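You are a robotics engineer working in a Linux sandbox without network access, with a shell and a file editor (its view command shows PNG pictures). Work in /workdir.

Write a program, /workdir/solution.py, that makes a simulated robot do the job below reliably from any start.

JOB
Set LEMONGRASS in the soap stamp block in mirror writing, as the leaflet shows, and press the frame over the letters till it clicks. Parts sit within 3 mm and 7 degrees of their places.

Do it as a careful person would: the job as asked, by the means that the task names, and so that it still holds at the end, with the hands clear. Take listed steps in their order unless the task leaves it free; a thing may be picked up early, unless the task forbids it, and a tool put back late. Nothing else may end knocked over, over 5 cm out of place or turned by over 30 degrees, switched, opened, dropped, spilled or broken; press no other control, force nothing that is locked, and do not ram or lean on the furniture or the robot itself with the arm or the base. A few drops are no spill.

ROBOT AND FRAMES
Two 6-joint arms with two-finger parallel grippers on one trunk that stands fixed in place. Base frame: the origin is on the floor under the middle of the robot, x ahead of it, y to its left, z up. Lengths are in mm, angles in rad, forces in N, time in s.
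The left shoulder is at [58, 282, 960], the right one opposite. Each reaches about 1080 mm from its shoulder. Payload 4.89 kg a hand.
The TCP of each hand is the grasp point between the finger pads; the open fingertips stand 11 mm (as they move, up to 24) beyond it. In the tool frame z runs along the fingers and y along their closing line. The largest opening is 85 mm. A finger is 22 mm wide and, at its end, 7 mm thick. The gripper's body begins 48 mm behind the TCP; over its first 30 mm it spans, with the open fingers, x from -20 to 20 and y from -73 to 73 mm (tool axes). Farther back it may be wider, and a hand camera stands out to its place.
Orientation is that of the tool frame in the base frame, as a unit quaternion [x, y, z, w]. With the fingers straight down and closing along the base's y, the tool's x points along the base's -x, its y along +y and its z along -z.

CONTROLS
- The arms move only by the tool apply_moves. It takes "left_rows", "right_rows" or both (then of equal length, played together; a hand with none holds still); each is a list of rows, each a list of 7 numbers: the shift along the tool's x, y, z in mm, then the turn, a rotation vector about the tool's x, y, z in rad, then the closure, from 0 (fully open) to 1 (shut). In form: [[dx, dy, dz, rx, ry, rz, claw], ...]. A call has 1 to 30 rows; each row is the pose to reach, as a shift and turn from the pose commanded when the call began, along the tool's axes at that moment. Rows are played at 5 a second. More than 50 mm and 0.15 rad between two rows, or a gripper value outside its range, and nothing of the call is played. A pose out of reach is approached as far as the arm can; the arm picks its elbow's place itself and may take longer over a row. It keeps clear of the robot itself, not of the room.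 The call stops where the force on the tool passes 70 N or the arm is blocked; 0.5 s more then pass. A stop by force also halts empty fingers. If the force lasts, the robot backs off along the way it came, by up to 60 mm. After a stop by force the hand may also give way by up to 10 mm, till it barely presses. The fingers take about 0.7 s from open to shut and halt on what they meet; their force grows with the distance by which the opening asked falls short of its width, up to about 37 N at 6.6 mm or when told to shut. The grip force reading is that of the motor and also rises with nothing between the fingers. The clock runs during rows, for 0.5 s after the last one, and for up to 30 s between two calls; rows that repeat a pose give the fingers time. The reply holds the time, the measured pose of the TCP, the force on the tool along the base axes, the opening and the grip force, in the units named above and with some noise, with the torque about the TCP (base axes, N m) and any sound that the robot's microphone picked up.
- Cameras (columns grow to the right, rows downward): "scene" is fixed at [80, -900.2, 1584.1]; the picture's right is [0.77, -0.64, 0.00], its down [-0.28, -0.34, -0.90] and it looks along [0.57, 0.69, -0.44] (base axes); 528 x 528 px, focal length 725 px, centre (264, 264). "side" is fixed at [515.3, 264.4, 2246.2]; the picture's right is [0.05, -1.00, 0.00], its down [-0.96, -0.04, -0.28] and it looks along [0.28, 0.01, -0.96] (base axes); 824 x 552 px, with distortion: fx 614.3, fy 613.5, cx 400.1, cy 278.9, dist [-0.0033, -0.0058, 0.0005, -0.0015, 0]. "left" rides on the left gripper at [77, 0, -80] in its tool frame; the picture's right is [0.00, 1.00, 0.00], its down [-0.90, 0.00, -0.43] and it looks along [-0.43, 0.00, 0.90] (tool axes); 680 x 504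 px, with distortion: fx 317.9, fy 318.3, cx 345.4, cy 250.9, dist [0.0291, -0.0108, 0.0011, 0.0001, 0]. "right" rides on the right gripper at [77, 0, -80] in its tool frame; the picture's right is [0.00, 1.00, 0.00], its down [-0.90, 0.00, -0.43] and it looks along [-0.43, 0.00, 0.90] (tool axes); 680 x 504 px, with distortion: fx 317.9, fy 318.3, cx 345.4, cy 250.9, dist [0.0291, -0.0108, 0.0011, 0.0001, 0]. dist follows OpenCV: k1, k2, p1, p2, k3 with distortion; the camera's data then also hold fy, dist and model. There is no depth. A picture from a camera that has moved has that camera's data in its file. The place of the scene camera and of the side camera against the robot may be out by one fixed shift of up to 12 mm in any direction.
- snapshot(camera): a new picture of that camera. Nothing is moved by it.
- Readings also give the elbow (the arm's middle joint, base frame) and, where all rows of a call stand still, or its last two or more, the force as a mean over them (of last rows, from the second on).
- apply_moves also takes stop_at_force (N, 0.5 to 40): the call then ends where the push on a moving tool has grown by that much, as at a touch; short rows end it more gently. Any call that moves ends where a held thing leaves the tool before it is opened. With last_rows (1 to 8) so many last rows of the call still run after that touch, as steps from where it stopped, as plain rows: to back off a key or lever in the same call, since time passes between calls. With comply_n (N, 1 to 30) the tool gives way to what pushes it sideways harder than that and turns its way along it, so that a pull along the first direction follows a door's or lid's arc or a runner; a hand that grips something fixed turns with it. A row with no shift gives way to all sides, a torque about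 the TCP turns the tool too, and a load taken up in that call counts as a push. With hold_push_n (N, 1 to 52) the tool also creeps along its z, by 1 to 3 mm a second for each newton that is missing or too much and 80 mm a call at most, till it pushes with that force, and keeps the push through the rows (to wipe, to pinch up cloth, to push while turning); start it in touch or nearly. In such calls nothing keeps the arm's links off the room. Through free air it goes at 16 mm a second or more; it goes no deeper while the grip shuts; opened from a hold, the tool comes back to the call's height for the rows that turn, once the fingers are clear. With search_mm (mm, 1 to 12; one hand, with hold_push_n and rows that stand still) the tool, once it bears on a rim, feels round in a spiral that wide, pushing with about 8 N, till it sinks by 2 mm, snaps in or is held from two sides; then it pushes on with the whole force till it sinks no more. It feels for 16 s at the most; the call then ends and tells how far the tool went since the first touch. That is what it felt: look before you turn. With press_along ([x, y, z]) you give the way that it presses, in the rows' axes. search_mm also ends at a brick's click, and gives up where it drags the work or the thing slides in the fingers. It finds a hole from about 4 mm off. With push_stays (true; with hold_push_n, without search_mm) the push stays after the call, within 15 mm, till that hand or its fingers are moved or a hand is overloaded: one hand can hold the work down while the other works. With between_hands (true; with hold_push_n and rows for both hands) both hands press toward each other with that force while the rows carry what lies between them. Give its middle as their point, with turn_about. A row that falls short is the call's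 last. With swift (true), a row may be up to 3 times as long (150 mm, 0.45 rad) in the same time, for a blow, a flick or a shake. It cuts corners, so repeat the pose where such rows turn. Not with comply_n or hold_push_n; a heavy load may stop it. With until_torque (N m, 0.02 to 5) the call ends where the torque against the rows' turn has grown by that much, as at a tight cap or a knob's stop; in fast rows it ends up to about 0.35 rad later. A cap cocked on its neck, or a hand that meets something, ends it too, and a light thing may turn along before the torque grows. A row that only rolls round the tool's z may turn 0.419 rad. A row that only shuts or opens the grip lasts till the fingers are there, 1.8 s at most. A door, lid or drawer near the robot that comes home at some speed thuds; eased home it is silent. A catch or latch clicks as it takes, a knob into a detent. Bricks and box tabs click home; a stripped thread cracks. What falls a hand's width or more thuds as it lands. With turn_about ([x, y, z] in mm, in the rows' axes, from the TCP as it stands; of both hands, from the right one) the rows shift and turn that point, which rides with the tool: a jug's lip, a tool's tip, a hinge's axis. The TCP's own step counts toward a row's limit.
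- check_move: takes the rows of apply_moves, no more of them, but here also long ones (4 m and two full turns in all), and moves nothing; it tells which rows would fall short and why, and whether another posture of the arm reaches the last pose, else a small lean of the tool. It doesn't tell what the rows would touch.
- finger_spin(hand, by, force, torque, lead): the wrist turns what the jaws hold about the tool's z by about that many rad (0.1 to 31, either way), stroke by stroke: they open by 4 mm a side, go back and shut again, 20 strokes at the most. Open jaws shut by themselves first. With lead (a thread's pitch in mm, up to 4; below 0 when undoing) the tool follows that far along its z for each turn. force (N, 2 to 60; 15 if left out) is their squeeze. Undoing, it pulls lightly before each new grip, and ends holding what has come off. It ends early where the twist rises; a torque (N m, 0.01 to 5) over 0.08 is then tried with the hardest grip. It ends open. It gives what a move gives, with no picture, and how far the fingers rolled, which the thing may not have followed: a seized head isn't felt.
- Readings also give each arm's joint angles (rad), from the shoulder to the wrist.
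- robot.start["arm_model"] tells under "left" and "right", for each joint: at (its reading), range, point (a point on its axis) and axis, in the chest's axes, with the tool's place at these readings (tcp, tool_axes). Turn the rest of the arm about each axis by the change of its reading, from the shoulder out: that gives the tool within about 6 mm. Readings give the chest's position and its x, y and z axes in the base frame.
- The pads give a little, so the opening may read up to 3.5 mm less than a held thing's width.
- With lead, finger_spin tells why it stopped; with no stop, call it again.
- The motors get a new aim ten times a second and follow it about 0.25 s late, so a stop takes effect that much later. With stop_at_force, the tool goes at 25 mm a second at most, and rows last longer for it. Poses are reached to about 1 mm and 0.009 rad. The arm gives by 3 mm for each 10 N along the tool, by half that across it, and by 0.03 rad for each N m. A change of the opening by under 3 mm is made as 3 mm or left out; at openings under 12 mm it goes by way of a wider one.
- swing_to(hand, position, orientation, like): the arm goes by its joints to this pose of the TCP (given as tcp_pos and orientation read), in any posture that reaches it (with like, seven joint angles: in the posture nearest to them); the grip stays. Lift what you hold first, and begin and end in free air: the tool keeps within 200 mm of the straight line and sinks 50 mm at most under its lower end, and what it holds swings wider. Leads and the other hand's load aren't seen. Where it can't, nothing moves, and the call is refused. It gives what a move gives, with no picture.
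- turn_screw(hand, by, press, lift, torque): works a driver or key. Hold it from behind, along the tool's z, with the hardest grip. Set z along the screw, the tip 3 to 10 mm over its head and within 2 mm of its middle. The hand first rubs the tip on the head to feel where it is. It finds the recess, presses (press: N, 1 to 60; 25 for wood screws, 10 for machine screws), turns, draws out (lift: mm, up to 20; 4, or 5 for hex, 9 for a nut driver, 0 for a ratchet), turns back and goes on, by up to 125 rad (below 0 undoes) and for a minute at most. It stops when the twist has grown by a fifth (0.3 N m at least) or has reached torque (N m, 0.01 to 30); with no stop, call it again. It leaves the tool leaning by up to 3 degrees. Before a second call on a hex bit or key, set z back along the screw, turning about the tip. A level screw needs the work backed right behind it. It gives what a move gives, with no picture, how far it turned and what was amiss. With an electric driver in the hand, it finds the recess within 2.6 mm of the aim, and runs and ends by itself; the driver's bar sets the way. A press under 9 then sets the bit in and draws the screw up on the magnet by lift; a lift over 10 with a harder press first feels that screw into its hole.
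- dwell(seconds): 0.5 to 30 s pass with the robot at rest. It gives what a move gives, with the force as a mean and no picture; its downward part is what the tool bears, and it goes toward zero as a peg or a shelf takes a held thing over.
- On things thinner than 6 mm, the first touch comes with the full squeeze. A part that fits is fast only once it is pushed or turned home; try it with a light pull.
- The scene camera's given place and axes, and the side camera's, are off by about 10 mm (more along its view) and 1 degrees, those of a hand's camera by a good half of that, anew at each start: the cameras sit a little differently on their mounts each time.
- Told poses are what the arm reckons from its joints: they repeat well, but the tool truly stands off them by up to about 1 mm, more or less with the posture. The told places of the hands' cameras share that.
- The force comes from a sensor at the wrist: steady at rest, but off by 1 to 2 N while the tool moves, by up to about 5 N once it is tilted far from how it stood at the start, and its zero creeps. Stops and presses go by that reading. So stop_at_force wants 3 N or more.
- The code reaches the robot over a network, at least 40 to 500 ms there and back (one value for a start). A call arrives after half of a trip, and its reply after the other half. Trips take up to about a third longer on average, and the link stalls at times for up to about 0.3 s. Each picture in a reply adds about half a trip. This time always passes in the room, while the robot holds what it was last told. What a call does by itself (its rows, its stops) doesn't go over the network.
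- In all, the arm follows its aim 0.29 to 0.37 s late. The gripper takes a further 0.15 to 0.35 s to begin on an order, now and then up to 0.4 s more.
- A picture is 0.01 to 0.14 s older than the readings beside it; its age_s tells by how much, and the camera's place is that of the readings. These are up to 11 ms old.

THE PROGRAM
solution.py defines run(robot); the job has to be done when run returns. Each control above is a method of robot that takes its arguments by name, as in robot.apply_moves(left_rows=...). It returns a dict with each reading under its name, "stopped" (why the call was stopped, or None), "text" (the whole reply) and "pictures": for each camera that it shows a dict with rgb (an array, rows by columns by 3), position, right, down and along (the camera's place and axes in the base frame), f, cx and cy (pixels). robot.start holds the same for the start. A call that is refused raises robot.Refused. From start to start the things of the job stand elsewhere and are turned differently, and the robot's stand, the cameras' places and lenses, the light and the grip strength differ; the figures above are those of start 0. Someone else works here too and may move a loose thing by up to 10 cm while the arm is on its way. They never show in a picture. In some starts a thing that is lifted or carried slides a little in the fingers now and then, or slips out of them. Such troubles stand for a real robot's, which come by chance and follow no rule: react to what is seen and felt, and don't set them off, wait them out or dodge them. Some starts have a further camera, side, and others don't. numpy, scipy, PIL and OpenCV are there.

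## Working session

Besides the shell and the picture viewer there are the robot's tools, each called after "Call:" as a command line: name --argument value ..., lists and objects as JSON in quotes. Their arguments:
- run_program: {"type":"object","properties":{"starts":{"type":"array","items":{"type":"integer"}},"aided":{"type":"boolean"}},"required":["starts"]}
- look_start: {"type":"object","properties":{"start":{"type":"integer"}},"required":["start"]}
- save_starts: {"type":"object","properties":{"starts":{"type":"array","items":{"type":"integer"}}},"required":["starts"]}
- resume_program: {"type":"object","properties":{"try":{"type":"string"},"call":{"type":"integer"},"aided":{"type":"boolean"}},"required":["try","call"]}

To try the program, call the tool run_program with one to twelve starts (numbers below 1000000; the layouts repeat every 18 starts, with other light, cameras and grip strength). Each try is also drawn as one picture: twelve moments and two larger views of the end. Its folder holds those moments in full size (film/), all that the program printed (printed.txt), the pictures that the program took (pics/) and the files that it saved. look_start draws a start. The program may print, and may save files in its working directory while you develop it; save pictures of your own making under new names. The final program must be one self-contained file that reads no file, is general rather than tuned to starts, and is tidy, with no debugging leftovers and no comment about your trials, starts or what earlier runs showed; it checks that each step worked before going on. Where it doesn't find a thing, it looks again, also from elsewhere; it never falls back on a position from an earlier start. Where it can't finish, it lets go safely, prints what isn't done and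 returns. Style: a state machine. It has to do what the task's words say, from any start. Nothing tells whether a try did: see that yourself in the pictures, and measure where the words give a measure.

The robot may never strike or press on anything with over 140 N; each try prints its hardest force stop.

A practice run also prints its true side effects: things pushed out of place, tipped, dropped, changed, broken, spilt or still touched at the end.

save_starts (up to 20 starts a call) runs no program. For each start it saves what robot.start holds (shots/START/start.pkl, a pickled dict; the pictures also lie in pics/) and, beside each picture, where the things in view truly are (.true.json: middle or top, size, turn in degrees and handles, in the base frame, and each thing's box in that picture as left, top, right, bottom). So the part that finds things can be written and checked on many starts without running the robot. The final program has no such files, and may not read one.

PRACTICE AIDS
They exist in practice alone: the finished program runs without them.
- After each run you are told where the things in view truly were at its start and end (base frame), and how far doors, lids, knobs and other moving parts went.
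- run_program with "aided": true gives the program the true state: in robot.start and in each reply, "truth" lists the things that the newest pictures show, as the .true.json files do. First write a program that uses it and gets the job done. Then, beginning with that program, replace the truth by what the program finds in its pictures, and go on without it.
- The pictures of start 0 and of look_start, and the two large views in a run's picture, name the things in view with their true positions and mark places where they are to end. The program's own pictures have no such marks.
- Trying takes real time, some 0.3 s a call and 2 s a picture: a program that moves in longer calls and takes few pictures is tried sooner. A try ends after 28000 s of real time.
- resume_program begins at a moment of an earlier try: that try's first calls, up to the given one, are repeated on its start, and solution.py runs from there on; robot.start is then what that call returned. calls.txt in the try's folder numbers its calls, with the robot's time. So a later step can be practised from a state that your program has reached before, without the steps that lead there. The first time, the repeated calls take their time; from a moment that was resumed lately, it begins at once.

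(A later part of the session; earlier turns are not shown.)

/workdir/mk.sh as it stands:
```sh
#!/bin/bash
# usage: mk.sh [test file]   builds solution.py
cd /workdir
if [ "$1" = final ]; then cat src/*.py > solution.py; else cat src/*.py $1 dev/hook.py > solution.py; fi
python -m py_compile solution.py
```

```bash
cd /workdir && sed -n 1,260p src/h_job.py
```

```text
# ---------------------------------------------------------------- the job


class State(Enum):
    SURVEY = auto()
    CALIBRATE = auto()
    TAKE_STOCK = auto()
    CHOOSE = auto()
    PICK_LETTER = auto()
    SET_DOWN = auto()
    PUSH_OUT = auto()
    SEAT_LETTER = auto()
    CHECK_ROW = auto()
    PICK_FRAME = auto()
    FIT_FRAME = auto()
    PRESS_FRAME = auto()
    CHECK_STAMP = auto()
    RECOVER = auto()
    GIVE_UP = auto()
    DONE = auto()


MOST_TROUBLES, MOST_MOVES = 14, 70
SURVEY_STANDS = [(590, 1200), (540, 1230), (630, 1210), (560, 1160)]
CALIBRATION_LOOKS = [(-90, -5, 230), (-45, 15, 240), (0, -15, 220), (40, 5, 180), (85, 5, 230)]
NUDGES = [(0, 0), (-1.2, 0), (0, 1.3), (0, -1.3), (1.2, 0)]
PRESS_PLACES, PRESS_FORCES = (0, 50, -50), (25, 38, 52)


class Job:
    """Each state is a method of the same name that does its step, checks it and names the next state."""

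    def __init__(self, robot):
        self.link = Link(robot)
        self.arms = [Arm(self.link, name) for name in ("left", "right")]
        self.bench = Bench()
        self.views = []
        self.letter = self.move = self.push = None
        self.holding = self.row_checked = False
        self.troubles = self.moves = self.attempt = self.letters_set = 0

    def run(self):
        state = State.SURVEY
        while state is not State.DONE:
            try:
                state = getattr(self, state.name.lower())()
            except Trouble as trouble:
                print(f"{state.name}: {trouble}")
                self.troubles += 1
                if state is State.GIVE_UP:
                    return
                state = State.RECOVER if self.troubles <= MOST_TROUBLES else State.GIVE_UP

    # ------------------------------------------------------------ moving and looking

    def path(self, arm, goal):
        hand = hand_solids(round(arm.width))
        if self.holding and arm is self.move.arm:
            hand = np.vstack([hand, inverse(self.move.grip) @ self.model.cuboids])
        return route(arm, arm.pose, goal, hand, self.bench.solids())

    def go(self, arm, goal):
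        """Bring one hand to a pose in free air, with the other one out of its way."""
        for other in self.arms:
            if other is not arm and apart(other.pose, other.rest)[0] > 20:
                self.travel(other, other.rest)
        self.travel(arm, goal)

    def travel(self, arm, goal):
        path = self.path(arm, goal)
        if path is None:
            raise Trouble(f"no clear way for the {arm.name} arm")
        arm.follow(path)

    def park(self):
        self.go(self.arms[0], self.arms[0].rest)

    def look_at(self, arm, target, yaw, lean, distance):
        """Take a picture of a place, from farther back if need be; gives a list of one view or none."""
        for more_lean, farther in ((0, 0), (12, 0), (12, 40), (24, 40), (36, 40)):
            pose = viewpoint(arm, target, yaw, lean + more_lean, distance + farther)
            if self.path(arm, pose) is not None:
                self.go(arm, pose)
                return [arm.look()]
        return []

    def look_around(self, arm, target, distance=185):
        """Pictures of a place from three sides."""
        if arm.width < OPEN_WIDTH - 5:
            arm.set_width(OPEN_WIDTH)
        swing = 75 - 15 * (self.troubles % 3)
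        yaws = (-swing, 0, swing) if arm.pose[1, 0] > 0 else (swing, 0, -swing)
        return [view for yaw in yaws for view in self.look_at(arm, target, yaw, 6, distance)]

    def nearest_arm(self, place):
        return min(self.arms, key=lambda arm: np.linalg.norm(arm.base - place))

    @property
    def model(self):
        return FRAME if self.letter is None else LETTER

    # ------------------------------------------------------------ finding the things

    def survey(self):
        """Look over the whole bench for the block, the frame and the leaflet."""
        bench, self.views = self.bench, []
        ahead, height = SURVEY_STANDS[self.troubles % len(SURVEY_STANDS)]
        for arm in self.arms:
            for aside, lean in ((290, 12), (70, 12), (70, 36)):
                self.go(arm, shift(ahead, aside * arm.side, height) @ turn(Y, -lean) @ DOWN)
                self.views.append(arm.look())
            if bench.block is not None:
                self.views += self.look_at(arm, bench.block[:3, 3], -90 * arm.side, 0, 270)
        block = sight_block(self.views, bench.table, bench.block)
        if block is None:
            raise Trouble("the block was not found")
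        leaflet = find_leaflet(self.views, bench.table, block)
        if leaflet is None:
            raise Trouble("the leaflet was not found")
        bench.block, bench.leaflet = block, leaflet
        return State.TAKE_STOCK if all(arm.calibrated for arm in self.arms) else State.CALIBRATE

    def calibrate(self):
        """Find how each camera truly sits on its hand, from the stripe and the frame seen from many sides."""
        bench, heights = self.bench, []
        frames = sight_frames(self.views, bench.table + TRAY_FLOOR, bench.block)
        if not frames:
            raise Trouble("the frame was not found")
        bench.frame = frames[0]
        for arm in reversed(self.arms):
            middle = (bench.block + bench.frame)[:3, 3] / 2
            for yaw, lean, distance in CALIBRATION_LOOKS:
                self.views += self.look_at(arm, middle, yaw * arm.side, lean, distance)
            arm.calibrated, arm.camera_error = False, np.eye(4)
            own = [view for view in self.views if view.arm is arm]
            fits = [Fit(model, pose, (20, 20, 15, 0, 0, 9)) for model, pose in ((STRIPE, bench.block), (FRAME, bench.frame))]
            stripe, frame = adjust(fits, own, (18, 14, 10, 7, 5, 3, 2, 2), camera_of=arm)
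            dbg("cal", arm.name, untwist(arm.camera_error) * [1, 1, 1, 57, 57, 57], stripe, frame)
            if stripe.score < 0.7 or frame.score < 0.35:
                arm.camera_error = np.eye(4)
                raise Trouble(f"the pictures of the {arm.name} camera do not agree")
            arm.calibrated, bench.block, bench.frame = True, stripe.pose, frame.pose
            heights.append(stripe.pose[2, 3])
        bench.table = np.mean(heights) - BLOCK_HEIGHT
        return State.TAKE_STOCK

    def take_stock(self):
        """Place the block, the frame and the holders, and find and read every letter."""
        bench, views = self.bench, self.views
        bench.block[2, 3] = bench.table + BLOCK_HEIGHT
        bench.letters, bench.holders = bench.row, find_holders(views, bench.table)
        self.look_closer([pose[:3, 3] for pose in bench.holders] + [bench.block[:3, 3]] * (self.moves > 0), 205)
        self.measure_block(views, (8, 8, 0, 0, 0, 4))
        frame = find_frame(views, bench)
        if frame.score < 0.3:
            raise Trouble("the frame was not found")
        bench.frame, bench.holders = frame.pose, find_holders(views, bench.table)
        if abs(bench.frame[2, 3] - bench.table - TRAY_FLOOR) < 2:
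            bench.tray = bench.frame
        if bench.edge is None:
            bench.edge = find_edge(views, bench.table, min(bench.frame[0, 3], bench.block[0, 3]))
        leaflet = find_leaflet(views, bench.table, bench.block)
        bench.leaflet = bench.leaflet if leaflet is None else leaflet
        bench.letters = block_letters(views, bench.block, self.letters_set)
        bench.letters += [letter for holder in bench.holders for letter in slotted_letters(views, holder)]
        self.look_closer([place + 10 * Z for place in dark_places(views, bench)], 185)
        for place in dark_places(views, bench):
            self.note_letter(place, views)
        self.letters_set = len(bench.row)
        dbg("letters:", " ".join((letter.name or "?") + "*" * letter.seated for letter in bench.letters))
        return State.CHOOSE

    def look_closer(self, targets, distance):
        for target in sorted(targets, key=lambda target: -target[1]):
            near = [view for view in best_views(self.views, target, 3, 48)
                    if np.linalg.norm(view.camera[:3, 3] - target) < distance + 45]
            if len(near) < 3:
                self.views += self.look_around(self.nearest_arm(target), target, distance)

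    def note_letter(self, place, views):
        """Add the loose letter that these views show near a place to the bench; tells whether there is one."""
        views = best_views(views, place + 10 * Z, 4)
        pose = seek_letter(place, views, self.bench.hiders(place + 10 * Z)) if len(views) > 1 else None
        if pose is not None:
            name, pose = read(pose, views)
            self.bench.letters.append(Letter(pose, name, views=views))
        return pose is not None

    def choose(self):
        """Take the next letter of the word; failing that, one that is unread or one that crowds it."""
        bench = self.bench
        seat = len(bench.row)
        if seat == len(WORD):
            if bench.frame_is_on:
                return State.CHECK_STAMP if self.link.clicked else State.PRESS_FRAME
            return State.PICK_FRAME if self.row_checked else State.CHECK_ROW
        self.moves += 1
        if self.moves > MOST_MOVES:
            return State.GIVE_UP

        def near(places, distance):
            return [letter for letter in others
                    if any(1 < np.linalg.norm(letter.middle - place) < distance for place in places)]

        others = [letter for letter in bench.letters if not letter.seated and letter.name in (*WORD, None)]
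        others = [letter for letter in others if letter.name or not letter.in_holder]
        target = (bench.block @ socket(seat) @ LETTER_MIDDLE)[:3, 3]
        wanted = [letter for letter in others if letter.name == WORD[seat]]
        unread = [letter for letter in others if letter.name is None]
        crowding = near([target] + [letter.middle for letter in wanted + unread], 60) if wanted + unread else []
        in_the_way = near([target + 2 * Z], 24)
        for group in [in_the_way] if in_the_way else [wanted + unread, crowding]:
            for self.letter in group:
                self.move = plan_letter(self.arms, bench, self.letter, seat if self.letter in wanted else None)
                if self.move:
                    return State.PICK_LETTER
            for self.letter in (letter for letter in group if not letter.in_holder):
                self.push = plan_push(self.arms, bench, self.letter)
                if self.push:
                    return State.PUSH_OUT
        raise Trouble(f"no {WORD[seat]} was found that the hands can take")

    # ------------------------------------------------------------ taking and setting down

    def approach(self):
        """Bring the open hand over the part and take a picture."""
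        move = self.move
        self.go(move.arm, raised(move.pose @ move.grip, HOVER))
        return move.arm.look()

    def take(self, pose, bench):
        """Grip the part at this pose and lift it; the bench is the one that it leaves behind."""
        move, arm, solids = self.move, self.move.arm, bench.solids()
        tool, move.pose = pose @ move.grip, pose
        opening = max((move.width + play for play in (12, 8, PLAY)),
                      key=lambda width: min(gaps(tool @ hand_solids(width), solids[1:]), 2.5))
        arm.set_width(opening)
        arm.glide(raised(tool, 32))
        if arm.feel(tool, 6):
            if arm.pose[2, 3] - tool[2, 3] > 2.5:
                raise Trouble("the fingers met something on the way down")
            arm.glide(raised(arm.pose, 1.0))
        arm.set_width(0)
        dbg("take", arm.width, move.width, untwist(inverse(tool) @ arm.pose)[:3], arm.force)
        if not self.grips():
            arm.set_width(opening)
            raise Trouble("the fingers did not close on the part")
        self.bench, self.holding, move.grip = bench, True, inverse(pose) @ arm.pose
        arm.follow(straight(arm.pose, raised(arm.pose, 10), 4) + straight(raised(arm.pose, 10), raised(arm.pose, HOVER), 15))
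        self.check_grip()

    def grips(self):
        return -3.5 < self.move.arm.width - self.move.width < 2

    def check_grip(self):
        if not self.grips():
            raise Trouble("the part has slipped from the fingers")

    def check_in_hand(self, view):
```

```bash
cd /workdir && sed -n 261,520p src/h_job.py
```

```text
        """Measure how the part now sits between the pads."""
        self.check_grip()
        move, tool = self.move, view.tool
        axes = tool @ shift(z=tip_length(move.width) - 6)
        fits = [refit(self.model, tool @ inverse(move.grip), [view], spread, reaches, axes=axes)
                for spread, reaches in (((0.6, 0.3, 0.6, 0.3, 1, 0.3), (3, 2, 2)),
                                        ((2, 0.3, 2.5, 0.3, 6, 0.3), (12, 9, 6, 4, 3, 2, 2)))]
        dbg("in hand", *fits)
        fit = fits[1] if fits[1].score > fits[0].score + 0.1 else fits[0]
        move.grip = inverse(fit.pose) @ tool
        return fit.score > 0.35

    def release(self):
        arm = self.move.arm
        arm.set_width(self.move.width + PLAY + 2)
        self.holding = False
        arm.follow(straight(arm.pose, raised(arm.pose, HOVER), 12))

    def lower_onto_table(self):
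        move, arm = self.move, self.move.arm
        if not arm.feel(raised(move.goal @ move.grip, -5), 4):
            raise Trouble("the table was not felt")
        pose = arm.pose @ inverse(move.grip)
        dbg("down", untwist(inverse(move.goal) @ pose)[:3], arm.force, self.link.reading["stopped"])
        if pose[2, 3] - move.goal[2, 3] > 12:
            raise Trouble("something is in the way on the table")
        self.release()
        return shift(*(pose - move.goal)[:2, 3]) @ move.goal

    # ------------------------------------------------------------ letters

    def pick_letter(self):
        letter, arm, self.attempt = self.letter, self.move.arm, 0
        if abs(arm.width - self.move.width - 26) > 4:
            arm.set_width(self.move.width + 26)
        view = self.approach()
        hiders = self.bench.hiders(letter.middle)
        now = refit_letter(letter.pose, [view], hiders, (3, 3, 0.2, 0, 0, 5), (6, 4, 3, 2))
        dbg("pick", letter.name, arm.name, now)
        if now.score < 0.35 or np.linalg.norm(now.change[:3]) > 3.5:
            raise Trouble("the letter is no longer where it was")
        views = [view, view] + [old for old in letter.views if old.arm is arm][:3]
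        pose = refit_letter(letter.pose, views, hiders, (1.5, 1.5, 0.3, 0, 0, 3), (3, 2, 2)).pose
        if read(pose, [view])[0] not in (None, letter.name) and letter.name:
            raise Trouble("the letter reads differently from close by")
        self.take(pose, self.bench.without(letter))
        seat = self.bench.block @ socket(len(self.bench.row))
        return State.SEAT_LETTER if np.allclose(self.move.goal, seat) else State.SET_DOWN

    def set_down(self):
        """Put the held letter on its free spot and look how it came to rest."""
        move, arm = self.move, self.move.arm
        self.go(arm, raised(move.goal @ move.grip, HOVER))
        planned = move.grip
        self.check_in_hand(arm.look())
        if room(arm, [move.goal @ move.grip], gripping_solids(move.width), self.bench.solids()) < 0:
            move.grip = planned
        arm.glide(raised(move.goal @ move.grip, 30))
        pose = self.lower_onto_table()
        return self.find_again(arm, (pose @ LETTER_MIDDLE)[:3, 3])

    def push_out(self):
        """Slide a hemmed-in letter into the open with the shut fingers."""
        arm, start, end = self.push
        self.go(arm, raised(start, HOVER))
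        arm.set_width(0)
        if arm.feel(start, 5):
            raise Trouble("the fingers met something on the way down")
        arm.feel(end, 7)
        way = (arm.pose - start)[:3, 3]
        dbg("push", way, (end - start)[:3, 3])
        arm.follow([shift(*-3 * unit(way)) @ raised(arm.pose, height) for height in range(0, 51, 10)])
        self.bench = self.bench.without(self.letter)
        return self.find_again(arm, self.letter.middle + way - 3 * unit(way))

    def find_again(self, arm, middle):
        """Look how a letter that was just let go has come to rest."""
        views = self.look_around(arm, middle, 170)
        places = [place for place in dark_places(views, self.bench) if np.linalg.norm(place - middle) < 40]
        place = min(places, key=lambda place: np.linalg.norm(place - middle), default=None)
        if place is None or not self.note_letter(place, views):
            raise Trouble("the letter is not where it was left")
        dbg("stands", self.bench.letters[-1].name, self.bench.letters[-1].middle - middle, angle(self.bench.letters[-1].pose[:3, 2], Z))
        return State.CHOOSE

    def measure_block(self, views, spread=(2, 2, 0.1, 0, 0, 1), hiders=()):
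        """Set the block's pose right by its stripe and the seated letters."""
        bench = self.bench
        models = [STRIPE] + [row_model(len(bench.row))] * bool(bench.row and (self.holding or not self.row_checked))
        fit = refit(models, bench.block, views, spread, (8, 5, 3, 2, 2), others=hiders)
        dbg("block", fit)
        if fit.score < 0.45 or fit.count < 25:
            raise Trouble("the block is no longer where it was")
        bench.place_block(fit.pose)

    def aim(self, seat, stand_off):
        """Measure the held part and the block in one picture; gives the tool pose that seats the part."""
        bench, move = self.bench, self.move
        self.go(move.arm, bench.block @ shift(*stand_off) @ seat @ move.grip)
        view = move.arm.look()
        if not self.check_in_hand(view):
            raise Trouble("the part has shifted in the fingers")
        self.measure_block([view], hiders=[(self.model.solid, view.tool @ inverse(move.grip))])
        if room(move.arm, [bench.block @ seat @ move.grip], gripping_solids(move.width), bench.solids()) < 0:
            raise Trouble("the part has slid too far in the fingers")
        return bench.block @ shift(*NUDGES[self.attempt]) @ seat @ move.grip

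    def lands(self, tool, force, least, most):
        """Feel down; tells whether the hand came to bear between these heights over the tool pose."""
        arm = self.move.arm
        touched = arm.feel(raised(tool, least - 0.7 * force), force)
        self.check_grip()
        dbg("lands", touched, untwist(inverse(tool) @ arm.pose)[:3], arm.force)
        return touched and least < arm.pose[2, 3] - tool[2, 3] < most

    def try_again(self, state, tool):
        """Draw the part straight back up for another attempt with a nudge."""
        arm = self.move.arm
        arm.glide(raised(arm.pose, tool[2, 3] + HOVER - arm.pose[2, 3]))
        self.attempt += 1
        dbg("AGAIN", state.name)
        if self.attempt == len(NUDGES):
            raise Trouble("the part does not go into its place")
        return state

    def seat_letter(self):
        """Lower the letter beside its neighbour, then feel the peg down into its socket."""
        bench, arm = self.bench, self.move.arm
        index = len(bench.row)
        tool = self.aim(socket(index), (8, -28 * np.sign(bench.block[0, 1]), HOVER))
        aside = shift(*-2.5 * bench.block[:3, 0]) @ tool
        arm.follow(straight(arm.pose, raised(aside, HOVER - 6), 15) + [raised(aside, 34)])
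        if arm.feel(raised(aside, PEG_TOP + 5), 5):
            return self.try_again(State.SEAT_LETTER, tool)
        arm.glide(raised(tool, PEG_TOP + 2.5))
        if not self.lands(tool, 11, -3, 2.9):
            return self.try_again(State.SEAT_LETTER, tool)
        self.release()
        name, pose = read(bench.block @ socket(index), [arm.look()])
        if not is_set_right(name, pose, bench.block, index):
            raise Trouble("the letter is not seen in its socket")
        bench.letters.append(Letter(bench.block @ socket(index), name, seated=True))
        self.letters_set = index + 1
        dbg("set", WORD[:len(bench.row)])
        return State.CHOOSE

    def read_row(self):
        """Look at the block from three sides; gives the views and how many letters stand right in it."""
        place = self.bench.block[:3, 3]
        views = self.look_around(self.nearest_arm(place), place + 10 * Z, 195)
        self.measure_block(views)
        return views, sum(letter.seated for letter in block_letters(views, self.bench.block, 0))

    def check_row(self):
        self.letters_set = self.read_row()[1]
        self.row_checked = self.letters_set == len(WORD)
        if not self.row_checked:
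            raise Trouble("the row does not read as it should")
        return State.PICK_FRAME

    # ------------------------------------------------------------ the frame

    def pick_frame(self):
        bench, self.letter, self.attempt = self.bench, None, 0
        self.move = move = plan_frame(self.arms, bench)
        if move is None:
            raise Trouble("the hands cannot bring the frame to the block")
        views = self.look_around(move.arm, bench.frame[:3, 3], 200)
        views.append(self.approach())
        hiders = [(LETTER.solid, letter.pose) for letter in bench.row]
        fit = refit(FRAME, bench.frame, views, (3, 3, 1, 0.3, 0.3, 2), (6, 4, 3, 2, 2), others=hiders)
        now = refit(FRAME, fit.pose, views[-1:], (1, 1, 1, 0, 0, 1), others=hiders)
        dbg("frame", fit, now)
        if min(fit.score, now.score) < 0.3:
            raise Trouble("the frame is no longer where it was")
        self.take(fit.pose, bench.without(bench.frame))
        self.link.clicked = False
        return State.FIT_FRAME

    def fit_frame(self):
        """Feel the frame down over the row of letters and let go of it."""
        bench, move = self.bench, self.move
        seat = turn(Z, 0 if move.goal[:3, 0] @ bench.block[:3, 0] > 0 else 180)
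        tool = self.aim(seat, (0, 0, HOVER + 5))
        move.arm.glide(raised(tool, 27))
        if move.arm.feel(raised(tool, 11), 5) or not self.lands(tool, 6, -2.5, 5):
            return self.try_again(State.FIT_FRAME, tool)
        self.release()
        bench.frame = bench.block @ seat
        return State.PRESS_FRAME

    def press_frame(self):
        """Press on the frame with the fingertips, harder and harder, till it clicks."""
        for along in PRESS_PLACES:
            arm, tool = plan_press(self.arms, self.bench, along)
            self.go(arm, raised(tool, HOVER - 10))
            arm.set_width(PRESS_WIDTH)
            seat = inverse(self.bench.block) @ tool
            self.measure_block([arm.look()])
            tool = self.bench.block @ seat
            arm.glide(raised(tool, 14))
            touched = arm.feel(raised(tool, -7), 5)
            dbg("on frame", touched, untwist(inverse(tool) @ arm.pose)[:3])
            if not touched or abs(arm.pose[2, 3] - tool[2, 3]) > 3.5:
                raise Trouble("the frame was not felt around the letters")
            for force in PRESS_FORCES:
                if not self.link.clicked:
                    arm.press(force)
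                    dbg("press", force, untwist(inverse(tool) @ arm.pose)[:3], arm.force, self.link.clicked)
            arm.rise(60)
            if self.link.clicked:
                return State.CHECK_STAMP
        raise Trouble("the frame did not click")

    def check_stamp(self):
        """See that the word and the frame are still in place, and take the hands away."""
        bench = self.bench
        views, count = self.read_row()
        frame = find_frame(views, bench)
        bench.frame = frame.pose
        dbg("stamp", count, frame, untwist(inverse(bench.block) @ frame.pose)[:3])
        if frame.score < 0.3 or not bench.frame_is_on or count < len(WORD):
            raise Trouble("the stamp does not look finished")
        self.park()
        print(f"Done: {WORD} is set and the frame has clicked home.")
        return State.DONE

    # ------------------------------------------------------------ trouble

    def let_go(self):
        """Rise clear of the things, put down what is held and open the hands."""
        for arm in self.arms:
            if arm.pose[2, 3] < self.bench.table + 90:
                arm.rise(self.bench.table + 95 - arm.pose[2, 3])
        move = self.move
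        if self.holding and move.arm.width > 4:
            solids, pose = self.bench.solids(), move.arm.pose @ inverse(move.grip)
            stance, size = (np.eye(4), 200) if self.letter is None else (stance_of(pose), 54)
            spots = np.roll(free_spots(self.bench, solids, pose[:3, 3], size), -4 * self.troubles, axis=0)
            move.goal = next(resting_goals(move.arm, move.grip, move.width, stance, spots, solids), move.pose)
            self.go(move.arm, raised(move.goal @ move.grip, HOVER))
            self.lower_onto_table()
        self.holding = False
        self.park()
        for arm in self.arms:
            arm.set_width(OPEN_WIDTH)

    def recover(self):
        self.let_go()
        return State.SURVEY

    def give_up(self):
        frame = "has clicked, but its place is not confirmed" if self.link.clicked else "is not pressed home"
        print(f"Not done: {self.letters_set} of {len(WORD)} letters are set, and the frame {frame}.")
        self.let_go()
        return State.DONE


def run(robot):
    Job(robot).run()
```

```bash
cd /workdir && cat dev/s9.py; ./mk.sh; cat runs/015_start2/printed.txt 2>/dev/null | head -30; grep -n "letters:" runs/015_start2/debug.txt; ls runs | tail -20; du -sh runs; df -h /workdir | tail -1
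```

```text
# inventory offline -> bench pickles
from util import *
S=lib();from lib_sol import *
for r in sys.argv[1:]:
    link,arms,V,B=setup(S,r);s=int(r.split('start')[1]);e=[]
    n=0
    for v in V:
        if v.width<80: break
        n+=1
    V=V[:n]
    T=[t for t in truth(s) if t['name'].startswith('letter')]
    B.holders=find_holders(V,B.table)
    for h in B.holders: B.letters+=slotted_letters(V,h)
    for pl in dark_places(V,B):
        W=best_views(V,pl+10*Z,4);H=B.hiders(pl+10*Z);p=seek_letter(pl,W,H)
        if p is None: e.append(pl.round());continue
        n,p=read(p,W);l=Letter(p,n);B.letters.append(l);t=min(T,key=lambda t:np.linalg.norm(l.middle-t['centre']))
        e.append(f"{t['name'][-1]}{n or ''} {t['tilt']}/{angle(p[:3,2],Z):.0f} e{np.linalg.norm(l.middle-t['centre']):.1f} {refit_letter(p,W,H,(1,1,1,0,0,1),(2,)).score:.2f}")
    for l in B.letters:
        l.views=[];t=min(T,key=lambda t:np.linalg.norm(l.middle-t['centre']));l.true=t['name'][-1].upper() if np.linalg.norm(l.middle-t['centre'])<9 else l.name
    print(r,len(B.letters),e)
    pickle.dump((B,link.start['arm_model'],link.start['chest position']),open(f'/workdir/dev/bench{s}.pkl','wb'))
[143] SET_DOWN: the right arm did not get where it was sent
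[310] CHOOSE: no O was found that the hands can take
[441] SEAT_LETTER: the left arm did not get where it was sent
[668] Done: LEMONGRASS is set and the frame has clicked home.
cpu 471 pics 189
5:[85] letters: R T E M G S P ? ? ? ? O
21:[210] letters: T R T E M G S P ? S O N ?
53:[374] letters: L* E* M* R T G S P A S O N
77:[504] letters: L* E* M* O* N* G* T S P ? S A
011_start17
012_start17
013_start1
013_start10
013_start14
013_start8
014_start0
014_start11
014_start12
014_start15
014_start3
014_start6
015_start13
015_start16
015_start2
015_start4
015_start5
015_start6
015_start7
015_start9
2.6G	runs
/dev/vda        252G  4.1G   78G   5% /
```

```bash
cd /workdir && sed -n 1,80p runs/015_start2/debug.txt | cut -c1-200; cd dev; python s9.py 014_start12 2>&1 | tail -3
```

```text
[24] cal right [-1.3 -0.6 0.4 0.3 -0.0 -0.5] <0.97 n3796 -3.6 -2.5 0.7 -0.0 -0.0 -0.2> <0.70 n1900 1.2 -2.7 0.1 -0.0 -0.0 -0.0>
[37] cal left [-5.2 0.2 7.5 -0.5 0.0 0.2] <0.98 n3722 -0.4 -0.5 -0.2 -0.0 -0.0 -0.2> <0.73 n1829 -0.4 -0.2 0.1 -0.0 -0.0 -0.1>
[51] block <0.90 n9012 0.2 0.2 -0.0 0.0 -0.0 0.1>
[51] find frame <0.68 n1602 -0.1 -0.8 3.5 -0.0 -0.0 0.3> <0.64 n1660 -2.9 2.3 -16.4 -0.2 1.1 -0.1>
[85] letters: R T E M G S P ? ? ? ? O
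[88] pick None right <0.94 n74 0.0 -0.3 0.0 0.0 0.0 0.1>
[92] take 18.0 17.7 [-0.0 0.7 -0.1] [-0.5 0.1 -0.6]
[96] in hand <0.34 n23 -0.1 0.3 -0.1 -0.1 -0.1 0.0> <0.95 n26 2.0 0.2 2.9 -0.1 3.3 0.1>
[98] down [-0.1 -0.1 -0.5] [-0.6 0.2 -0.8] stopped in row 13 (right hand): the force on the tool changed by as much as was asked; the commanded pose now lies on the row's line, as far along as the too
[107] stands N [-0.6 0.0 -0.4] 0.0
[112] pick None left <0.94 n94 -0.1 0.1 0.1 -0.0 -0.0 -0.2>
[116] take 18.0 17.7 [0.2 -0.2 -0.4] [-2.1 -3.7 -0.2]
[120] in hand <0.89 n25 -0.0 0.1 -0.2 -0.1 0.1 0.1> <0.98 n25 0.7 0.0 -1.2 -0.0 -0.5 0.1>
[122] down [0.0 -0.4 -0.2] [-2.1 -3.4 0.5] stopped in row 12 (left hand): the force on the tool changed by as much as was asked; the commanded pose now lies on the row's line, as far along as the tool
[131] stands S [0.7 0.2 -0.4] 0.0
[137] pick None right <0.85 n47 -0.3 -0.2 0.1 -0.0 0.0 -0.1>
[141] take 14.8 14.6 [0.2 0.2 -0.4] [-0.7 0.4 -1.3]
[143] SET_DOWN: the right arm did not get where it was sent
[188] block <0.87 n5930 0.3 0.5 -0.0 0.0 -0.0 0.3>
[188] find frame <0.71 n1677 -1.7 -1.2 3.4 -0.0 -0.0 0.2> <0.69 n1678 -1.8 -1.2 3.4 -0.1 0.1 0.1>
[210] letters: T R T E M G S P ? S O N ?
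[213] pick None right <0.93 n92 -0.2 -0.2 0.0 -0.0 0.0 0.2>
[217] take 18.0 17.7 [0.5 0.1 -0.1] [-0.3 0.2 -0.9]
[222] in hand <0.96 n23 0.6 0.1 0.2 -0.0 0.3 -0.0> <0.97 n23 1.0 0.1 -0.4 -0.0 0.1 -0.0>
[224] down [-0.1 0.3 -0.7] [-0.3 -0.4 0.2] stopped in row 12 (right hand): the force on the tool changed by as much as was asked; the commanded pose now lies on the row's line, as far along as the too
[233] stands A [0.5 -0.9 -0.1] 0.0
[236] pick None right <0.93 n93 -0.5 -0.1 -0.0 -0.0 0.0 0.1>
[240] take 18.0 17.7 [-0.3 0.6 -0.4] [-1.0 -0.3 0.2]
[244] in hand <0.93 n23 0.3 0.6 0.2 -0.2 0.1 0.1> <0.97 n23 0.7 0.6 -0.0 -0.2 -1.1 0.1>
[246] down [-0.0 0.4 -0.5] [-1.0 0.2 0.2] stopped in row 12 (right hand): the force on the tool changed by as much as was asked; the commanded pose now lies on the row's line, as far along as the tool
[255] stands L [0.5 -0.1 -0.2] 0.0
[258] pick L right <0.95 n73 0.3 0.2 0.1 0.0 0.0 -0.1>
[262] take 18.0 17.7 [0.2 0.1 -0.1] [-1.6 -1.1 -0.6]
[265] in hand <0.99 n17 -0.3 0.2 -0.1 -0.1 -0.2 0.0> <0.99 n17 -0.5 0.2 0.1 -0.1 -0.2 0.0>
[265] block <0.96 n318 0.0 -0.2 -0.0 0.0 -0.0 -0.1>
[269] lands True [0.4 0.1 -0.3] [-1.3 -0.3 1.1]
[272] set L
[278] pick E left <0.81 n62 0.2 -0.0 0.1 -0.0 -0.0 0.0>
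[282] take 18.0 17.7 [0.1 -0.2 0.0] [-0.4 -0.2 0.3]
[286] in hand <0.92 n19 -0.2 -0.2 0.0 0.0 0.1 0.0> <0.99 n19 -0.6 -0.1 0.5 0.0 0.7 -0.0>
[286] block <0.94 n361 -0.5 0.4 0.0 -0.0 0.0 -0.1>
[290] lands True [-0.3 0.1 0.0] [-0.3 0.2 1.3]
[293] set LE
[296] pick M left <0.77 n62 -0.3 -0.3 0.1 -0.0 -0.0 -0.1>
[300] take 18.0 17.7 [-0.2 -0.1 0.0] [0.1 0.3 0.3]
[303] in hand <0.93 n18 0.1 -0.1 0.4 0.0 -0.4 0.0> <0.99 n18 -0.5 -0.0 1.5 0.0 -1.0 0.0>
[303] block <0.94 n353 0.0 -0.4 0.0 -0.0 0.0 -0.0>
[307] lands True [-0.1 0.1 -0.3] [-0.3 0.3 1.7]
[310] set LEM
[310] CHOOSE: no O was found that the hands can take
[352] block <0.87 n7648 -0.2 0.2 -0.0 0.0 -0.0 0.2>
[352] find frame <0.72 n1576 1.8 -1.4 3.8 -0.0 -0.0 -0.1> <0.73 n1581 2.0 -1.4 4.0 -0.1 -1.1 -0.0>
[374] letters: L* E* M* R T G S P A S O N
[379] pick O left <0.68 n53 -0.1 0.2 0.0 -0.0 0.0 -0.0>
[383] take 18.0 17.7 [0.6 -0.3 -0.5] [0.5 0.4 0.7]
[386] in hand <0.97 n19 0.1 -0.2 0.3 0.1 0.1 0.1> <0.98 n19 -0.5 -0.2 1.0 0.1 0.6 0.1>
[386] block <0.94 n388 -0.7 -0.4 -0.0 -0.0 0.0 -0.2>
[390] lands True [-0.1 0.2 -0.2] [0.5 0.7 1.2]
[393] set LEMO
[396] pick N left <0.83 n73 -0.6 -0.2 0.1 -0.0 -0.0 -0.4>
[400] take 18.0 17.7 [0.3 0.1 -0.4] [0.5 0.4 1.0]
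[403] in hand <0.98 n18 -0.5 0.1 -0.1 -0.0 -0.5 0.0> <0.99 n20 -0.9 0.1 0.3 -0.1 -0.3 0.0>
[403] block <0.94 n375 0.1 -0.4 -0.0 -0.0 -0.0 -0.1>
[407] lands True [0.3 0.0 -0.0] [-0.2 0.2 1.9]
[410] set LEMON
[415] pick G right <0.89 n64 -0.1 0.2 0.1 -0.0 -0.0 0.3>
[419] take 18.0 17.7 [0.2 -0.3 -0.4] [-0.9 -0.2 2.0]
[423] in hand <0.96 n17 -0.8 0.1 -0.4 -0.0 -0.7 -0.0> <0.98 n19 -1.2 0.1 -0.1 -0.0 -0.4 -0.0>
[423] block <0.95 n403 0.7 0.6 -0.0 0.0 -0.0 0.3>
[427] lands True [0.3 -0.1 -0.1] [-0.6 -0.6 0.7]
[430] set LEMONG
[435] pick R left <0.92 n62 -0.2 0.1 0.1 0.0 -0.0 0.0>
[439] take 18.0 17.7 [0.1 -0.1 -0.6] [0.6 0.2 0.9]
[441] SEAT_LETTER: the left arm did not get where it was sent
[483] block <0.86 n8304 0.1 0.3 -0.0 0.0 -0.0 0.1>
[483] find frame <0.78 n1513 -0.2 -1.4 3.0 -0.0 -0.0 0.8> <0.78 n1513 -0.2 -1.4 3.0 -0.0 -0.1 0.8>
[504] letters: L* E* M* O* N* G* T S P ? S A
[508] pick None left <0.70 n96 -0.1 -0.1 0.0 -0.0 -0.0 -0.4>
[512] take 18.0 17.7 [-0.2 -0.3 0.0] [-0.5 1.5 0.6]
[515] in hand <0.82 n32 -0.3 -0.4 0.2 0.0 0.5 -0.0> <0.94 n32 -1.4 -0.5 0.5 0.1 3.3 -0.0>
014_start12 12 ['r 90/90 e1.5 0.93', 's 102/102 e1.5 0.90', 's 90/90 e1.1 0.78', 'e 102/102 e1.0 0.67', 'g 90/90 e0.7 0.85']
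```

Call:
run_program --starts '[4,5,13,17]'

```text
start 4: the program ran to its end; ended at 998 s after 474 calls; force stops 0; side effects: none; picture: runs/016_start4/film.png
truly, at the start (base frame, mm): soap stamp block middle [786.0, 49.0, 910.0], turned -84.0 degrees; letter l middle [752.0, -145.0, 924.0], turned -90.0 degrees; letter e middle [698.0, 267.0, 911.0], turned -87.0 degrees; letter m middle [753.0, 228.0, 924.0], turned -94.0 degrees; letter o middle [809.0, 224.0, 924.0], turned -94.0 degrees; letter n middle [840.0, -267.0, 907.0], turned 90.0 degrees; letter g middle [808.0, -100.0, 924.0], turned 90.0 degrees; letter r middle [882.0, 321.0, 907.0], turned 179.0 degrees; letter a middle [752.0, -100.0, 924.0], turned -90.0 degrees; letter s middle [756.0, 273.0, 924.0], turned -94.0 degrees; letter s middle [673.0, -178.0, 907.0], turned -49.0 degrees; stamp frame middle [681.0, 75.0, 910.0], turned -87.0 degrees; letter t middle [815.0, 314.0, 924.0], turned -94.0 degrees; brown letter holder middle [784.0, 271.0, 909.0], turned -94.0 degrees; narrow white tray middle [681.0, 75.0, 903.0], turned -87.0 degrees; letter p middle [752.0, -190.0, 924.0], turned -90.0 degrees
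truly, at the end (base frame, mm): soap stamp block middle [786.0, 49.0, 910.0], turned -84.0 degrees; letter l middle [793.0, -23.0, 926.0], turned -84.0 degrees; letter e middle [792.0, -7.0, 926.0], turned -84.0 degrees; letter m middle [790.0, 9.0, 926.0], turned -84.0 degrees; letter o middle [788.0, 25.0, 926.0], turned -84.0 degrees; letter n middle [786.0, 41.0, 926.0], turned 96.0 degrees; letter g middle [784.0, 57.0, 926.0], turned -84.0 degrees; letter r middle [783.0, 73.0, 926.0], turned -84.0 degrees; letter a middle [781.0, 89.0, 926.0], turned -84.0 degrees; letter s middle [780.0, 104.0, 926.0], turned -84.0 degrees; letter s middle [778.0, 121.0, 926.0], turned 96.0 degrees; stamp frame middle [786.0, 49.0, 927.0], turned -84.0 degrees
[327] PICK_LETTER: the left arm did not get where it was sent: stopped in row 7 (left hand): the held thing left the tool; the commanded pose is now the measured one
[474] Done: LEMONGRASS is set and the frame has clicked home.
cpu 34 pics 121

start 5: the program ran to its end; ended at 905 s after 413 calls; force stops 0; side effects: none; picture: runs/016_start5/film.png
truly, at the start (base frame, mm): soap stamp block middle [837.0, -101.0, 910.0], turned -98.0 degrees; letter l middle [875.0, -400.0, 907.0], turned 86.0 degrees; letter e middle [843.0, 117.0, 924.0], turned 84.0 degrees; letter m middle [783.0, 77.0, 924.0], turned -96.0 degrees; letter o middle [839.0, 72.0, 924.0], turned -96.0 degrees; letter n middle [858.0, -340.0, 924.0], turned -90.0 degrees; letter g middle [858.0, -250.0, 924.0], turned 90.0 degrees; letter r middle [792.0, 167.0, 924.0], turned -96.0 degrees; letter a middle [802.0, -250.0, 924.0], turned -90.0 degrees; letter s middle [870.0, 237.0, 907.0], turned -7.0 degrees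; letter s middle [729.0, -353.0, 907.0], turned 28.0 degrees; stamp frame middle [723.0, -82.0, 910.0], turned -84.0 degrees
truly, at the end (base frame, mm): soap stamp block middle [837.0, -101.0, 910.0], turned -98.0 degrees; letter l middle [826.0, -172.0, 926.0], turned -98.0 degrees; letter e middle [829.0, -156.0, 926.0], turned -99.0 degrees; letter m middle [831.0, -140.0, 926.0], turned -99.0 degrees; letter o middle [833.0, -124.0, 926.0], turned -98.0 degrees; letter n middle [836.0, -108.0, 926.0], turned -98.0 degrees; letter g middle [838.0, -93.0, 926.0], turned -98.0 degrees; letter r middle [841.0, -77.0, 926.0], turned -99.0 degrees; letter a middle [843.0, -61.0, 926.0], turned -98.0 degrees; letter s middle [848.0, -30.0, 926.0], turned 82.0 degrees; letter s middle [845.0, -45.0, 926.0], turned -98.0 degrees; stamp frame middle [837.0, -101.0, 927.0], turned -98.0 degrees
[413] Done: LEMONGRASS is set and the frame has clicked home.
cpu 30 pics 96

start 13: the program ran to its end; ended at 967 s after 489 calls; force stops 0; side effects: none; picture: runs/016_start13/film.png
truly, at the start (base frame, mm): soap stamp block middle [694.0, -34.0, 910.0], turned -96.0 degrees; letter l middle [672.0, -364.0, 907.0], turned 101.0 degrees; letter e middle [590.0, 150.0, 907.0], turned 62.0 degrees; letter m middle [659.0, 270.0, 907.0], turned 72.0 degrees; letter o middle [708.0, 120.0, 924.0], turned -90.0 degrees; letter n middle [754.0, -356.0, 907.0], turned -70.0 degrees; letter g middle [708.0, -200.0, 924.0], turned 90.0 degrees; letter r middle [652.0, 210.0, 924.0], turned -90.0 degrees; letter a middle [652.0, -200.0, 924.0], turned -90.0 degrees; letter s middle [652.0, 165.0, 924.0], turned -90.0 degrees; letter s middle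 [708.0, -245.0, 924.0], turned -90.0 degrees; stamp frame middle [592.0, -40.0, 910.0], turned -83.0 degrees; letter t middle [708.0, 210.0, 924.0], turned -90.0 degrees; brown letter holder middle [680.0, 165.0, 909.0], turned -90.0 degrees; narrow white tray middle [592.0, -40.0, 903.0], turned -83.0 degrees; letter p middle [652.0, -290.0, 924.0], turned -90.0 degrees
truly, at the end (base frame, mm): soap stamp block middle [694.0, -34.0, 910.0], turned -96.0 degrees; letter l middle [687.0, -105.0, 926.0], turned -96.0 degrees; letter e middle [688.0, -90.0, 926.0], turned -96.0 degrees; letter m middle [690.0, -73.0, 926.0], turned -96.0 degrees; letter o middle [692.0, -58.0, 926.0], turned -96.0 degrees; letter n middle [694.0, -41.0, 926.0], turned 84.0 degrees; letter g middle [695.0, -25.0, 926.0], turned -96.0 degrees; letter r middle [697.0, -9.0, 926.0], turned -96.0 degrees; letter a middle [699.0, 6.0, 926.0], turned -96.0 degrees; letter s middle [702.0, 38.0, 926.0], turned -96.0 degrees; letter s middle [701.0, 22.0, 926.0], turned -96.0 degrees; stamp frame middle [694.0, -34.0, 927.0], turned -96.0 degrees; letter p middle [652.0, -290.0, 924.0], turned -90.0 degrees
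[397] FIT_FRAME: the block is no longer where it was
[489] Done: LEMONGRASS is set and the frame has clicked home.
cpu 33 pics 123

start 17: the program ran to its end; ended at 577 s after 290 calls; force stops 0; side effects: none; picture: runs/016_start17/film.png
truly, at the start (base frame, mm): soap stamp block middle [770.0, -55.0, 910.0], turned -91.0 degrees; letter l middle [747.0, -251.0, 924.0], turned -92.0 degrees; letter e middle [808.0, 165.0, 924.0], turned 90.0 degrees; letter m middle [752.0, 120.0, 924.0], turned -90.0 degrees; letter o middle [808.0, 120.0, 924.0], turned -90.0 degrees; letter n middle [802.0, -298.0, 924.0], turned -92.0 degrees; letter g middle [805.0, -208.0, 924.0], turned 88.0 degrees; letter r middle [752.0, 210.0, 924.0], turned -90.0 degrees; letter a middle [749.0, -206.0, 924.0], turned -92.0 degrees; letter s middle [752.0, 165.0, 924.0], turned -90.0 degrees; letter s middle [803.0, -253.0, 924.0], turned -92.0 degrees; stamp frame middle [666.0, -50.0, 910.0], turned -98.0 degrees; brown letter holder middle [780.0, 165.0, 909.0], turned -90.0 degrees; letter t middle [808.0, 210.0, 924.0], turned -90.0 degrees; narrow white tray middle [666.0, -50.0, 903.0], turned -98.0 degrees; letter p middle [746.0, -296.0, 924.0], turned -92.0 degrees
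truly, at the end (base frame, mm): soap stamp block middle [770.0, -55.0, 910.0], turned -91.0 degrees; letter l middle [769.0, -127.0, 926.0], turned -91.0 degrees; letter e middle [770.0, -111.0, 926.0], turned -91.0 degrees; letter m middle [770.0, -95.0, 926.0], turned -91.0 degrees; letter o middle [770.0, -79.0, 926.0], turned -91.0 degrees; letter n middle [770.0, -63.0, 926.0], turned -91.0 degrees; letter g middle [771.0, -46.0, 926.0], turned -91.0 degrees; letter r middle [771.0, -31.0, 926.0], turned -91.0 degrees; letter a middle [771.0, -14.0, 926.0], turned -91.0 degrees; letter s middle [772.0, 17.0, 926.0], turned -91.0 degrees; letter s middle [772.0, 1.0, 926.0], turned -91.0 degrees; stamp frame middle [770.0, -55.0, 927.0], turned -91.0 degrees
[290] Done: LEMONGRASS is set and the frame has clicked home.
cpu 18 pics 64
```

View /workdir/runs/016_start13/film.png

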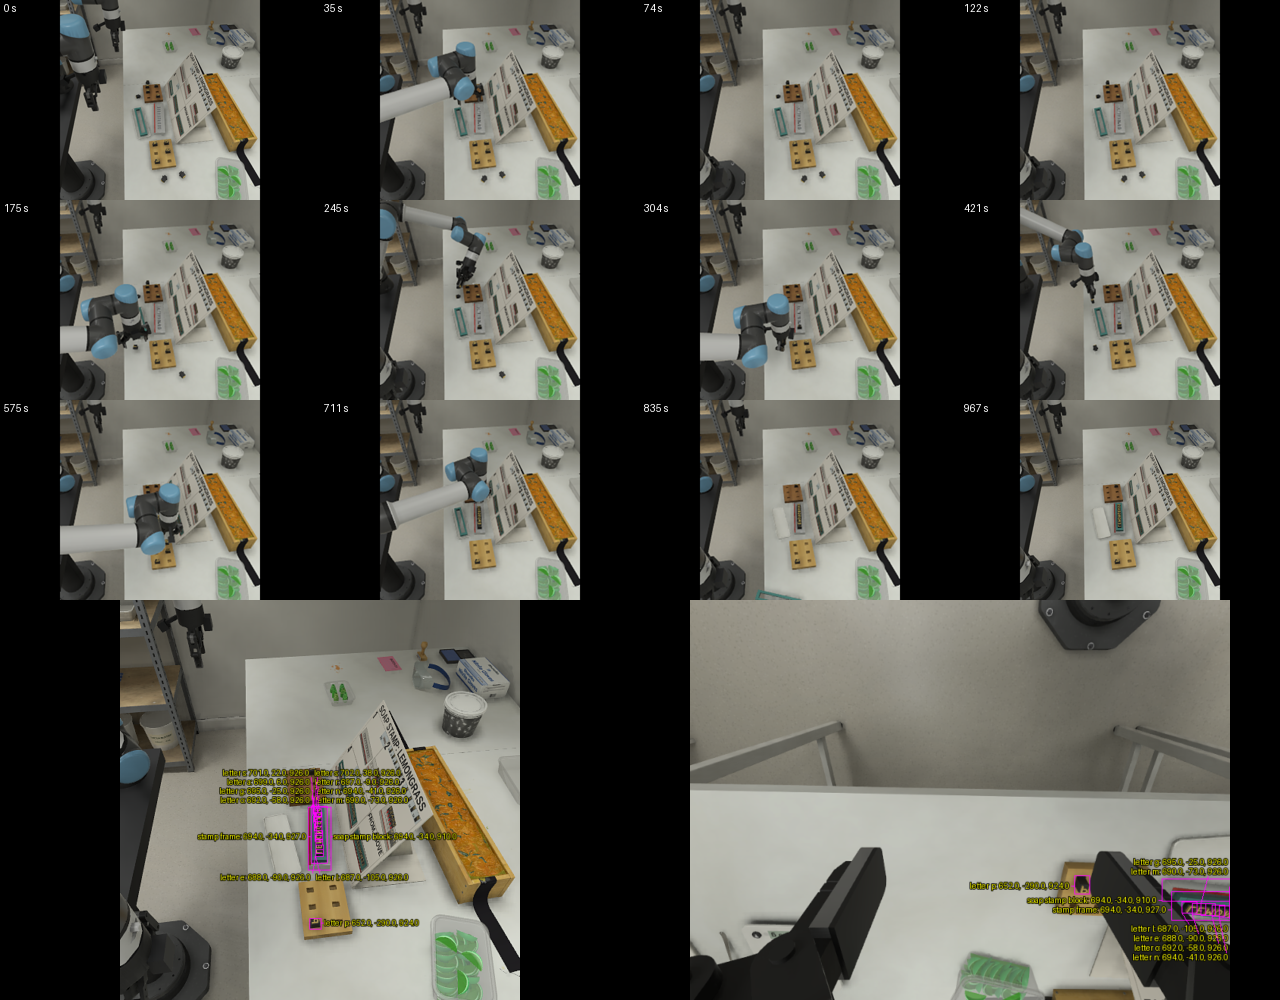

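```bash
cd /workdir; tail -32 runs/016_start13/debug.txt | cut -c1-180; cat dev/q6.py; cat dev/util.py
```

```text
[347] in hand <0.75 n18 -0.0 0.4 -0.1 -0.1 0.0 -0.0> <0.83 n18 0.4 0.4 -0.8 -0.1 0.0 -0.0>
[347] block <0.93 n438 -0.0 -0.4 -0.1 0.0 -0.0 0.0>
[351] lands True [-0.1 0.2 1.2] [-1.2 0.2 1.7]
[354] set LEMONGRAS
[359] pick S left <0.90 n64 -0.1 -0.1 0.1 0.0 -0.0 0.1>
[363] take 18.1 17.7 [-0.1 -0.1 -0.4] [-0.1 0.3 1.2]
[366] in hand <0.97 n20 -0.2 0.4 -0.0 -0.1 -0.1 -0.0> <0.98 n20 -0.3 0.4 0.1 -0.1 0.0 -0.0>
[366] block <0.90 n443 0.4 -0.4 0.0 -0.0 0.0 -0.1>
[370] lands True [-0.1 -0.1 -0.6] [-0.2 0.6 0.6]
[373] set LEMONGRASS
[381] block <0.90 n1897 -0.5 0.1 0.1 -0.0 0.0 0.1>
[390] frame <0.84 n1172 0.0 -0.3 -1.5 0.3 0.0 0.1> <0.88 n348 -0.0 -0.0 0.1 0.0 -0.0 0.0>
[394] take 38.1 38.0 [0.6 -0.6 -0.1] [0.2 1.2 0.5]
[397] in hand <0.42 n295 -0.8 -0.5 -1.6 -0.1 1.0 0.2> <0.76 n294 1.2 -1.0 -0.2 0.3 -0.6 -0.1>
[397] block <0.35 n263 -0.3 -0.1 -0.0 0.0 0.0 0.0>
[397] FIT_FRAME: the block is no longer where it was
[400] down [-0.2 -0.2 -1.4] [0.3 0.7 1.8] stopped in row 17 (right hand): the force on the tool changed by as much as was asked; the commanded pose now lies on the row's line, as f
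[446] block <0.84 n6334 -0.0 -0.1 -0.0 0.0 -0.0 -0.1>
[446] find frame <0.79 n751 -0.2 -0.8 -5.2 -0.0 -0.0 -0.4> <0.84 n751 5.1 -22.5 -25.2 -0.2 -0.9 1.4>
[452] letters: L* E* M* O* N* G* R* A* S* S* T P
[460] frame <0.80 n1201 -0.5 0.7 2.1 -0.1 -1.1 0.8> <0.85 n347 0.0 -0.1 -0.2 0.0 -0.0 -0.1>
[464] take 38.1 38.0 [-0.6 0.2 -0.0] [0.3 1.1 1.3]
[468] in hand <0.73 n294 -0.5 0.2 0.1 0.2 -0.2 -0.0> <0.73 n296 1.1 0.2 -0.2 0.2 -0.6 -0.0>
[468] block <0.87 n255 -0.4 0.3 0.1 0.0 0.0 -0.1>
[471] lands True [0.0 -0.2 -0.1] [0.9 0.6 1.1]
[476] block <0.95 n298 0.1 -0.3 -0.0 -0.0 -0.0 -0.0>
[478] on frame True [0.3 0.6 -0.7]
[479] press 25 [0.0 1.1 0.9] [-2.8 -0.9 25.7] True
[487] block <0.93 n1342 0.1 0.3 -0.2 0.0 -0.0 0.1>
[487] find frame <0.71 n658 0.3 0.2 -1.3 0.0 0.0 0.1> <0.80 n631 -1.0 0.1 -0.6 0.7 5.7 0.1>
[487] stamp 10 <0.71 n658 0.3 0.2 -1.3 0.0 0.0 0.1> [-0.2 0.3 -1.3]
[489] Done: LEMONGRASS is set and the frame has clicked home.
# show views of a place: run first last x y z
from util import *
S=lib();from lib_sol import *
r=sys.argv[1];L=load(r);link,arms,V=views(S,L);cal=pickle.load(open(f'/workdir/runs/{r}/cal.pkl','rb'))
for a in arms.values(): a.camera_error=cal[a.name];a.calibrated=True
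p=np.array(list(map(float,sys.argv[4:7])));W=[v for i,v in V.items() if int(sys.argv[2])<=i<=int(sys.argv[3])]
ims=[];rr=int(os.environ.get('R',100));z=400/2/rr
for v in best_views(W,p,3):
    c=v.project(p[None])[0];ims.append(cv2.warpAffine(((v.rgb/v.white).clip(0,1.3)**.7*215).clip(0,255).astype(np.uint8),np.array([[z,0,z*(rr-c[0])],[0,z,z*(rr-c[1])]]),(400,400),flags=cv2.INTER_CUBIC))
tile(ims,3)
import sys,pickle,glob,numpy as np,cv2,types,os
np.set_printoptions(precision=2,suppress=True,linewidth=170)
def lib():
    src=''.join(open(f).read() for f in sorted(glob.glob('/workdir/src/*.py')))
    open('/tmp/lib_sol.py','w').write(src);sys.path.insert(0,'/tmp');import lib_sol;return lib_sol
def load(run):
    L=pickle.load(open(glob.glob(f'/workdir/runs/{run}')[0]+'/log.pkl','rb'))
    for n,k,r in L:
        if isinstance(r,dict):
            for p in r.get('pictures',{}).values(): p['rgb']=cv2.imdecode(p['rgb'],1)
    return L
def views(S,L):
    link=S.Link(types.SimpleNamespace(start=L[0][2]));arms={n:S.Arm(link,n) for n in('left','right')};out={}
    for i,(n,k,r) in enumerate(L):
        if n=='apply_moves': link.reading=r
        if n=='snapshot' and k['camera'] in arms: out[i]=S.View(arms[k['camera']],r['pictures'][k['camera']])
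    return link,arms,out
def truth(s):
    import json
    th={}
    for f in glob.glob(f'/workdir/shots/{s%18}/pics/*.true.json'):
        for t in json.load(open(f))['things']: th[(t['name'],tuple(t['centre']))]=t
    return list(th.values())
def tile(ims,cols,out='/workdir/v/a.png'):
    ims=[(np.clip(m*170,0,255).astype(np.uint8) if m.dtype!=np.uint8 else m) for m in ims]
    ims=[np.dstack([m]*3) if m.ndim==2 else m for m in ims]
    h=max(m.shape[0] for m in ims);w=max(m.shape[1] for m in ims)
    W=np.zeros((h*((len(ims)+cols-1)//cols),w*cols,3),np.uint8)
    for i,m in enumerate(ims): W[i//cols*h:i//cols*h+m.shape[0],i%cols*w:i%cols*w+m.shape[1]]=m
    cv2.imwrite(out,W[...,::-1])
def setup(S,run):
    L=load(run);link,arms,V=views(S,L);V=list(V.values());B=S.Bench()
    B.block=S.sight_block(V[:6],900,None);B.frame=S.sight_frames(V[:6],904,B.block)[0];zs=[]
    for a in arms.values():
        own=[v for v in V if v.arm is a][:8]
        F=S.adjust([S.Fit(S.STRIPE,B.block,(20,20,15,0,0,9)),S.Fit(S.FRAME,B.frame,(20,20,15,0,0,9))],own,(18,14,10,7,5,3,2,2),a)
        a.calibrated=True;B.block,B.frame=F[0].pose,F[1].pose;zs.append(B.block[2,3])
    B.table=np.mean(zs)-20;B.tray=B.frame
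    B.holders=S.find_holders(V,B.table);B.leaflet=S.find_leaflet(V,B.table,B.block);B.edge=S.find_edge(V,B.table,B.frame[0,3])
    return link,arms,V,B
def f(p): return None if p is None else f"({p[0,3]:.1f},{p[1,3]:.1f},{p[2,3]:.1f},{np.degrees(np.arctan2(p[1,0],p[0,0])):.1f})"
def crop(S,v,pose,model=None,others=(),r=45,z=3):
    model=model or S.LETTER;c=v.project((pose@S.LETTER_MIDDLE)[:3,3][None])[0]
    M=np.array([[z,0,z*(r-c[0])],[0,z,z*(r-c[1])]]);im=cv2.warpAffine(((v.rgb/v.white).clip(0,1.3)**.6*210).astype(np.uint8),M,(2*r*z,2*r*z),flags=cv2.INTER_CUBIC)
    for p in S.outline(model,pose,v,others)[1]: cv2.circle(im,tuple(int(round(k)) for k in M@[*p,1]),1,(255,0,0),-1)
    return im
```

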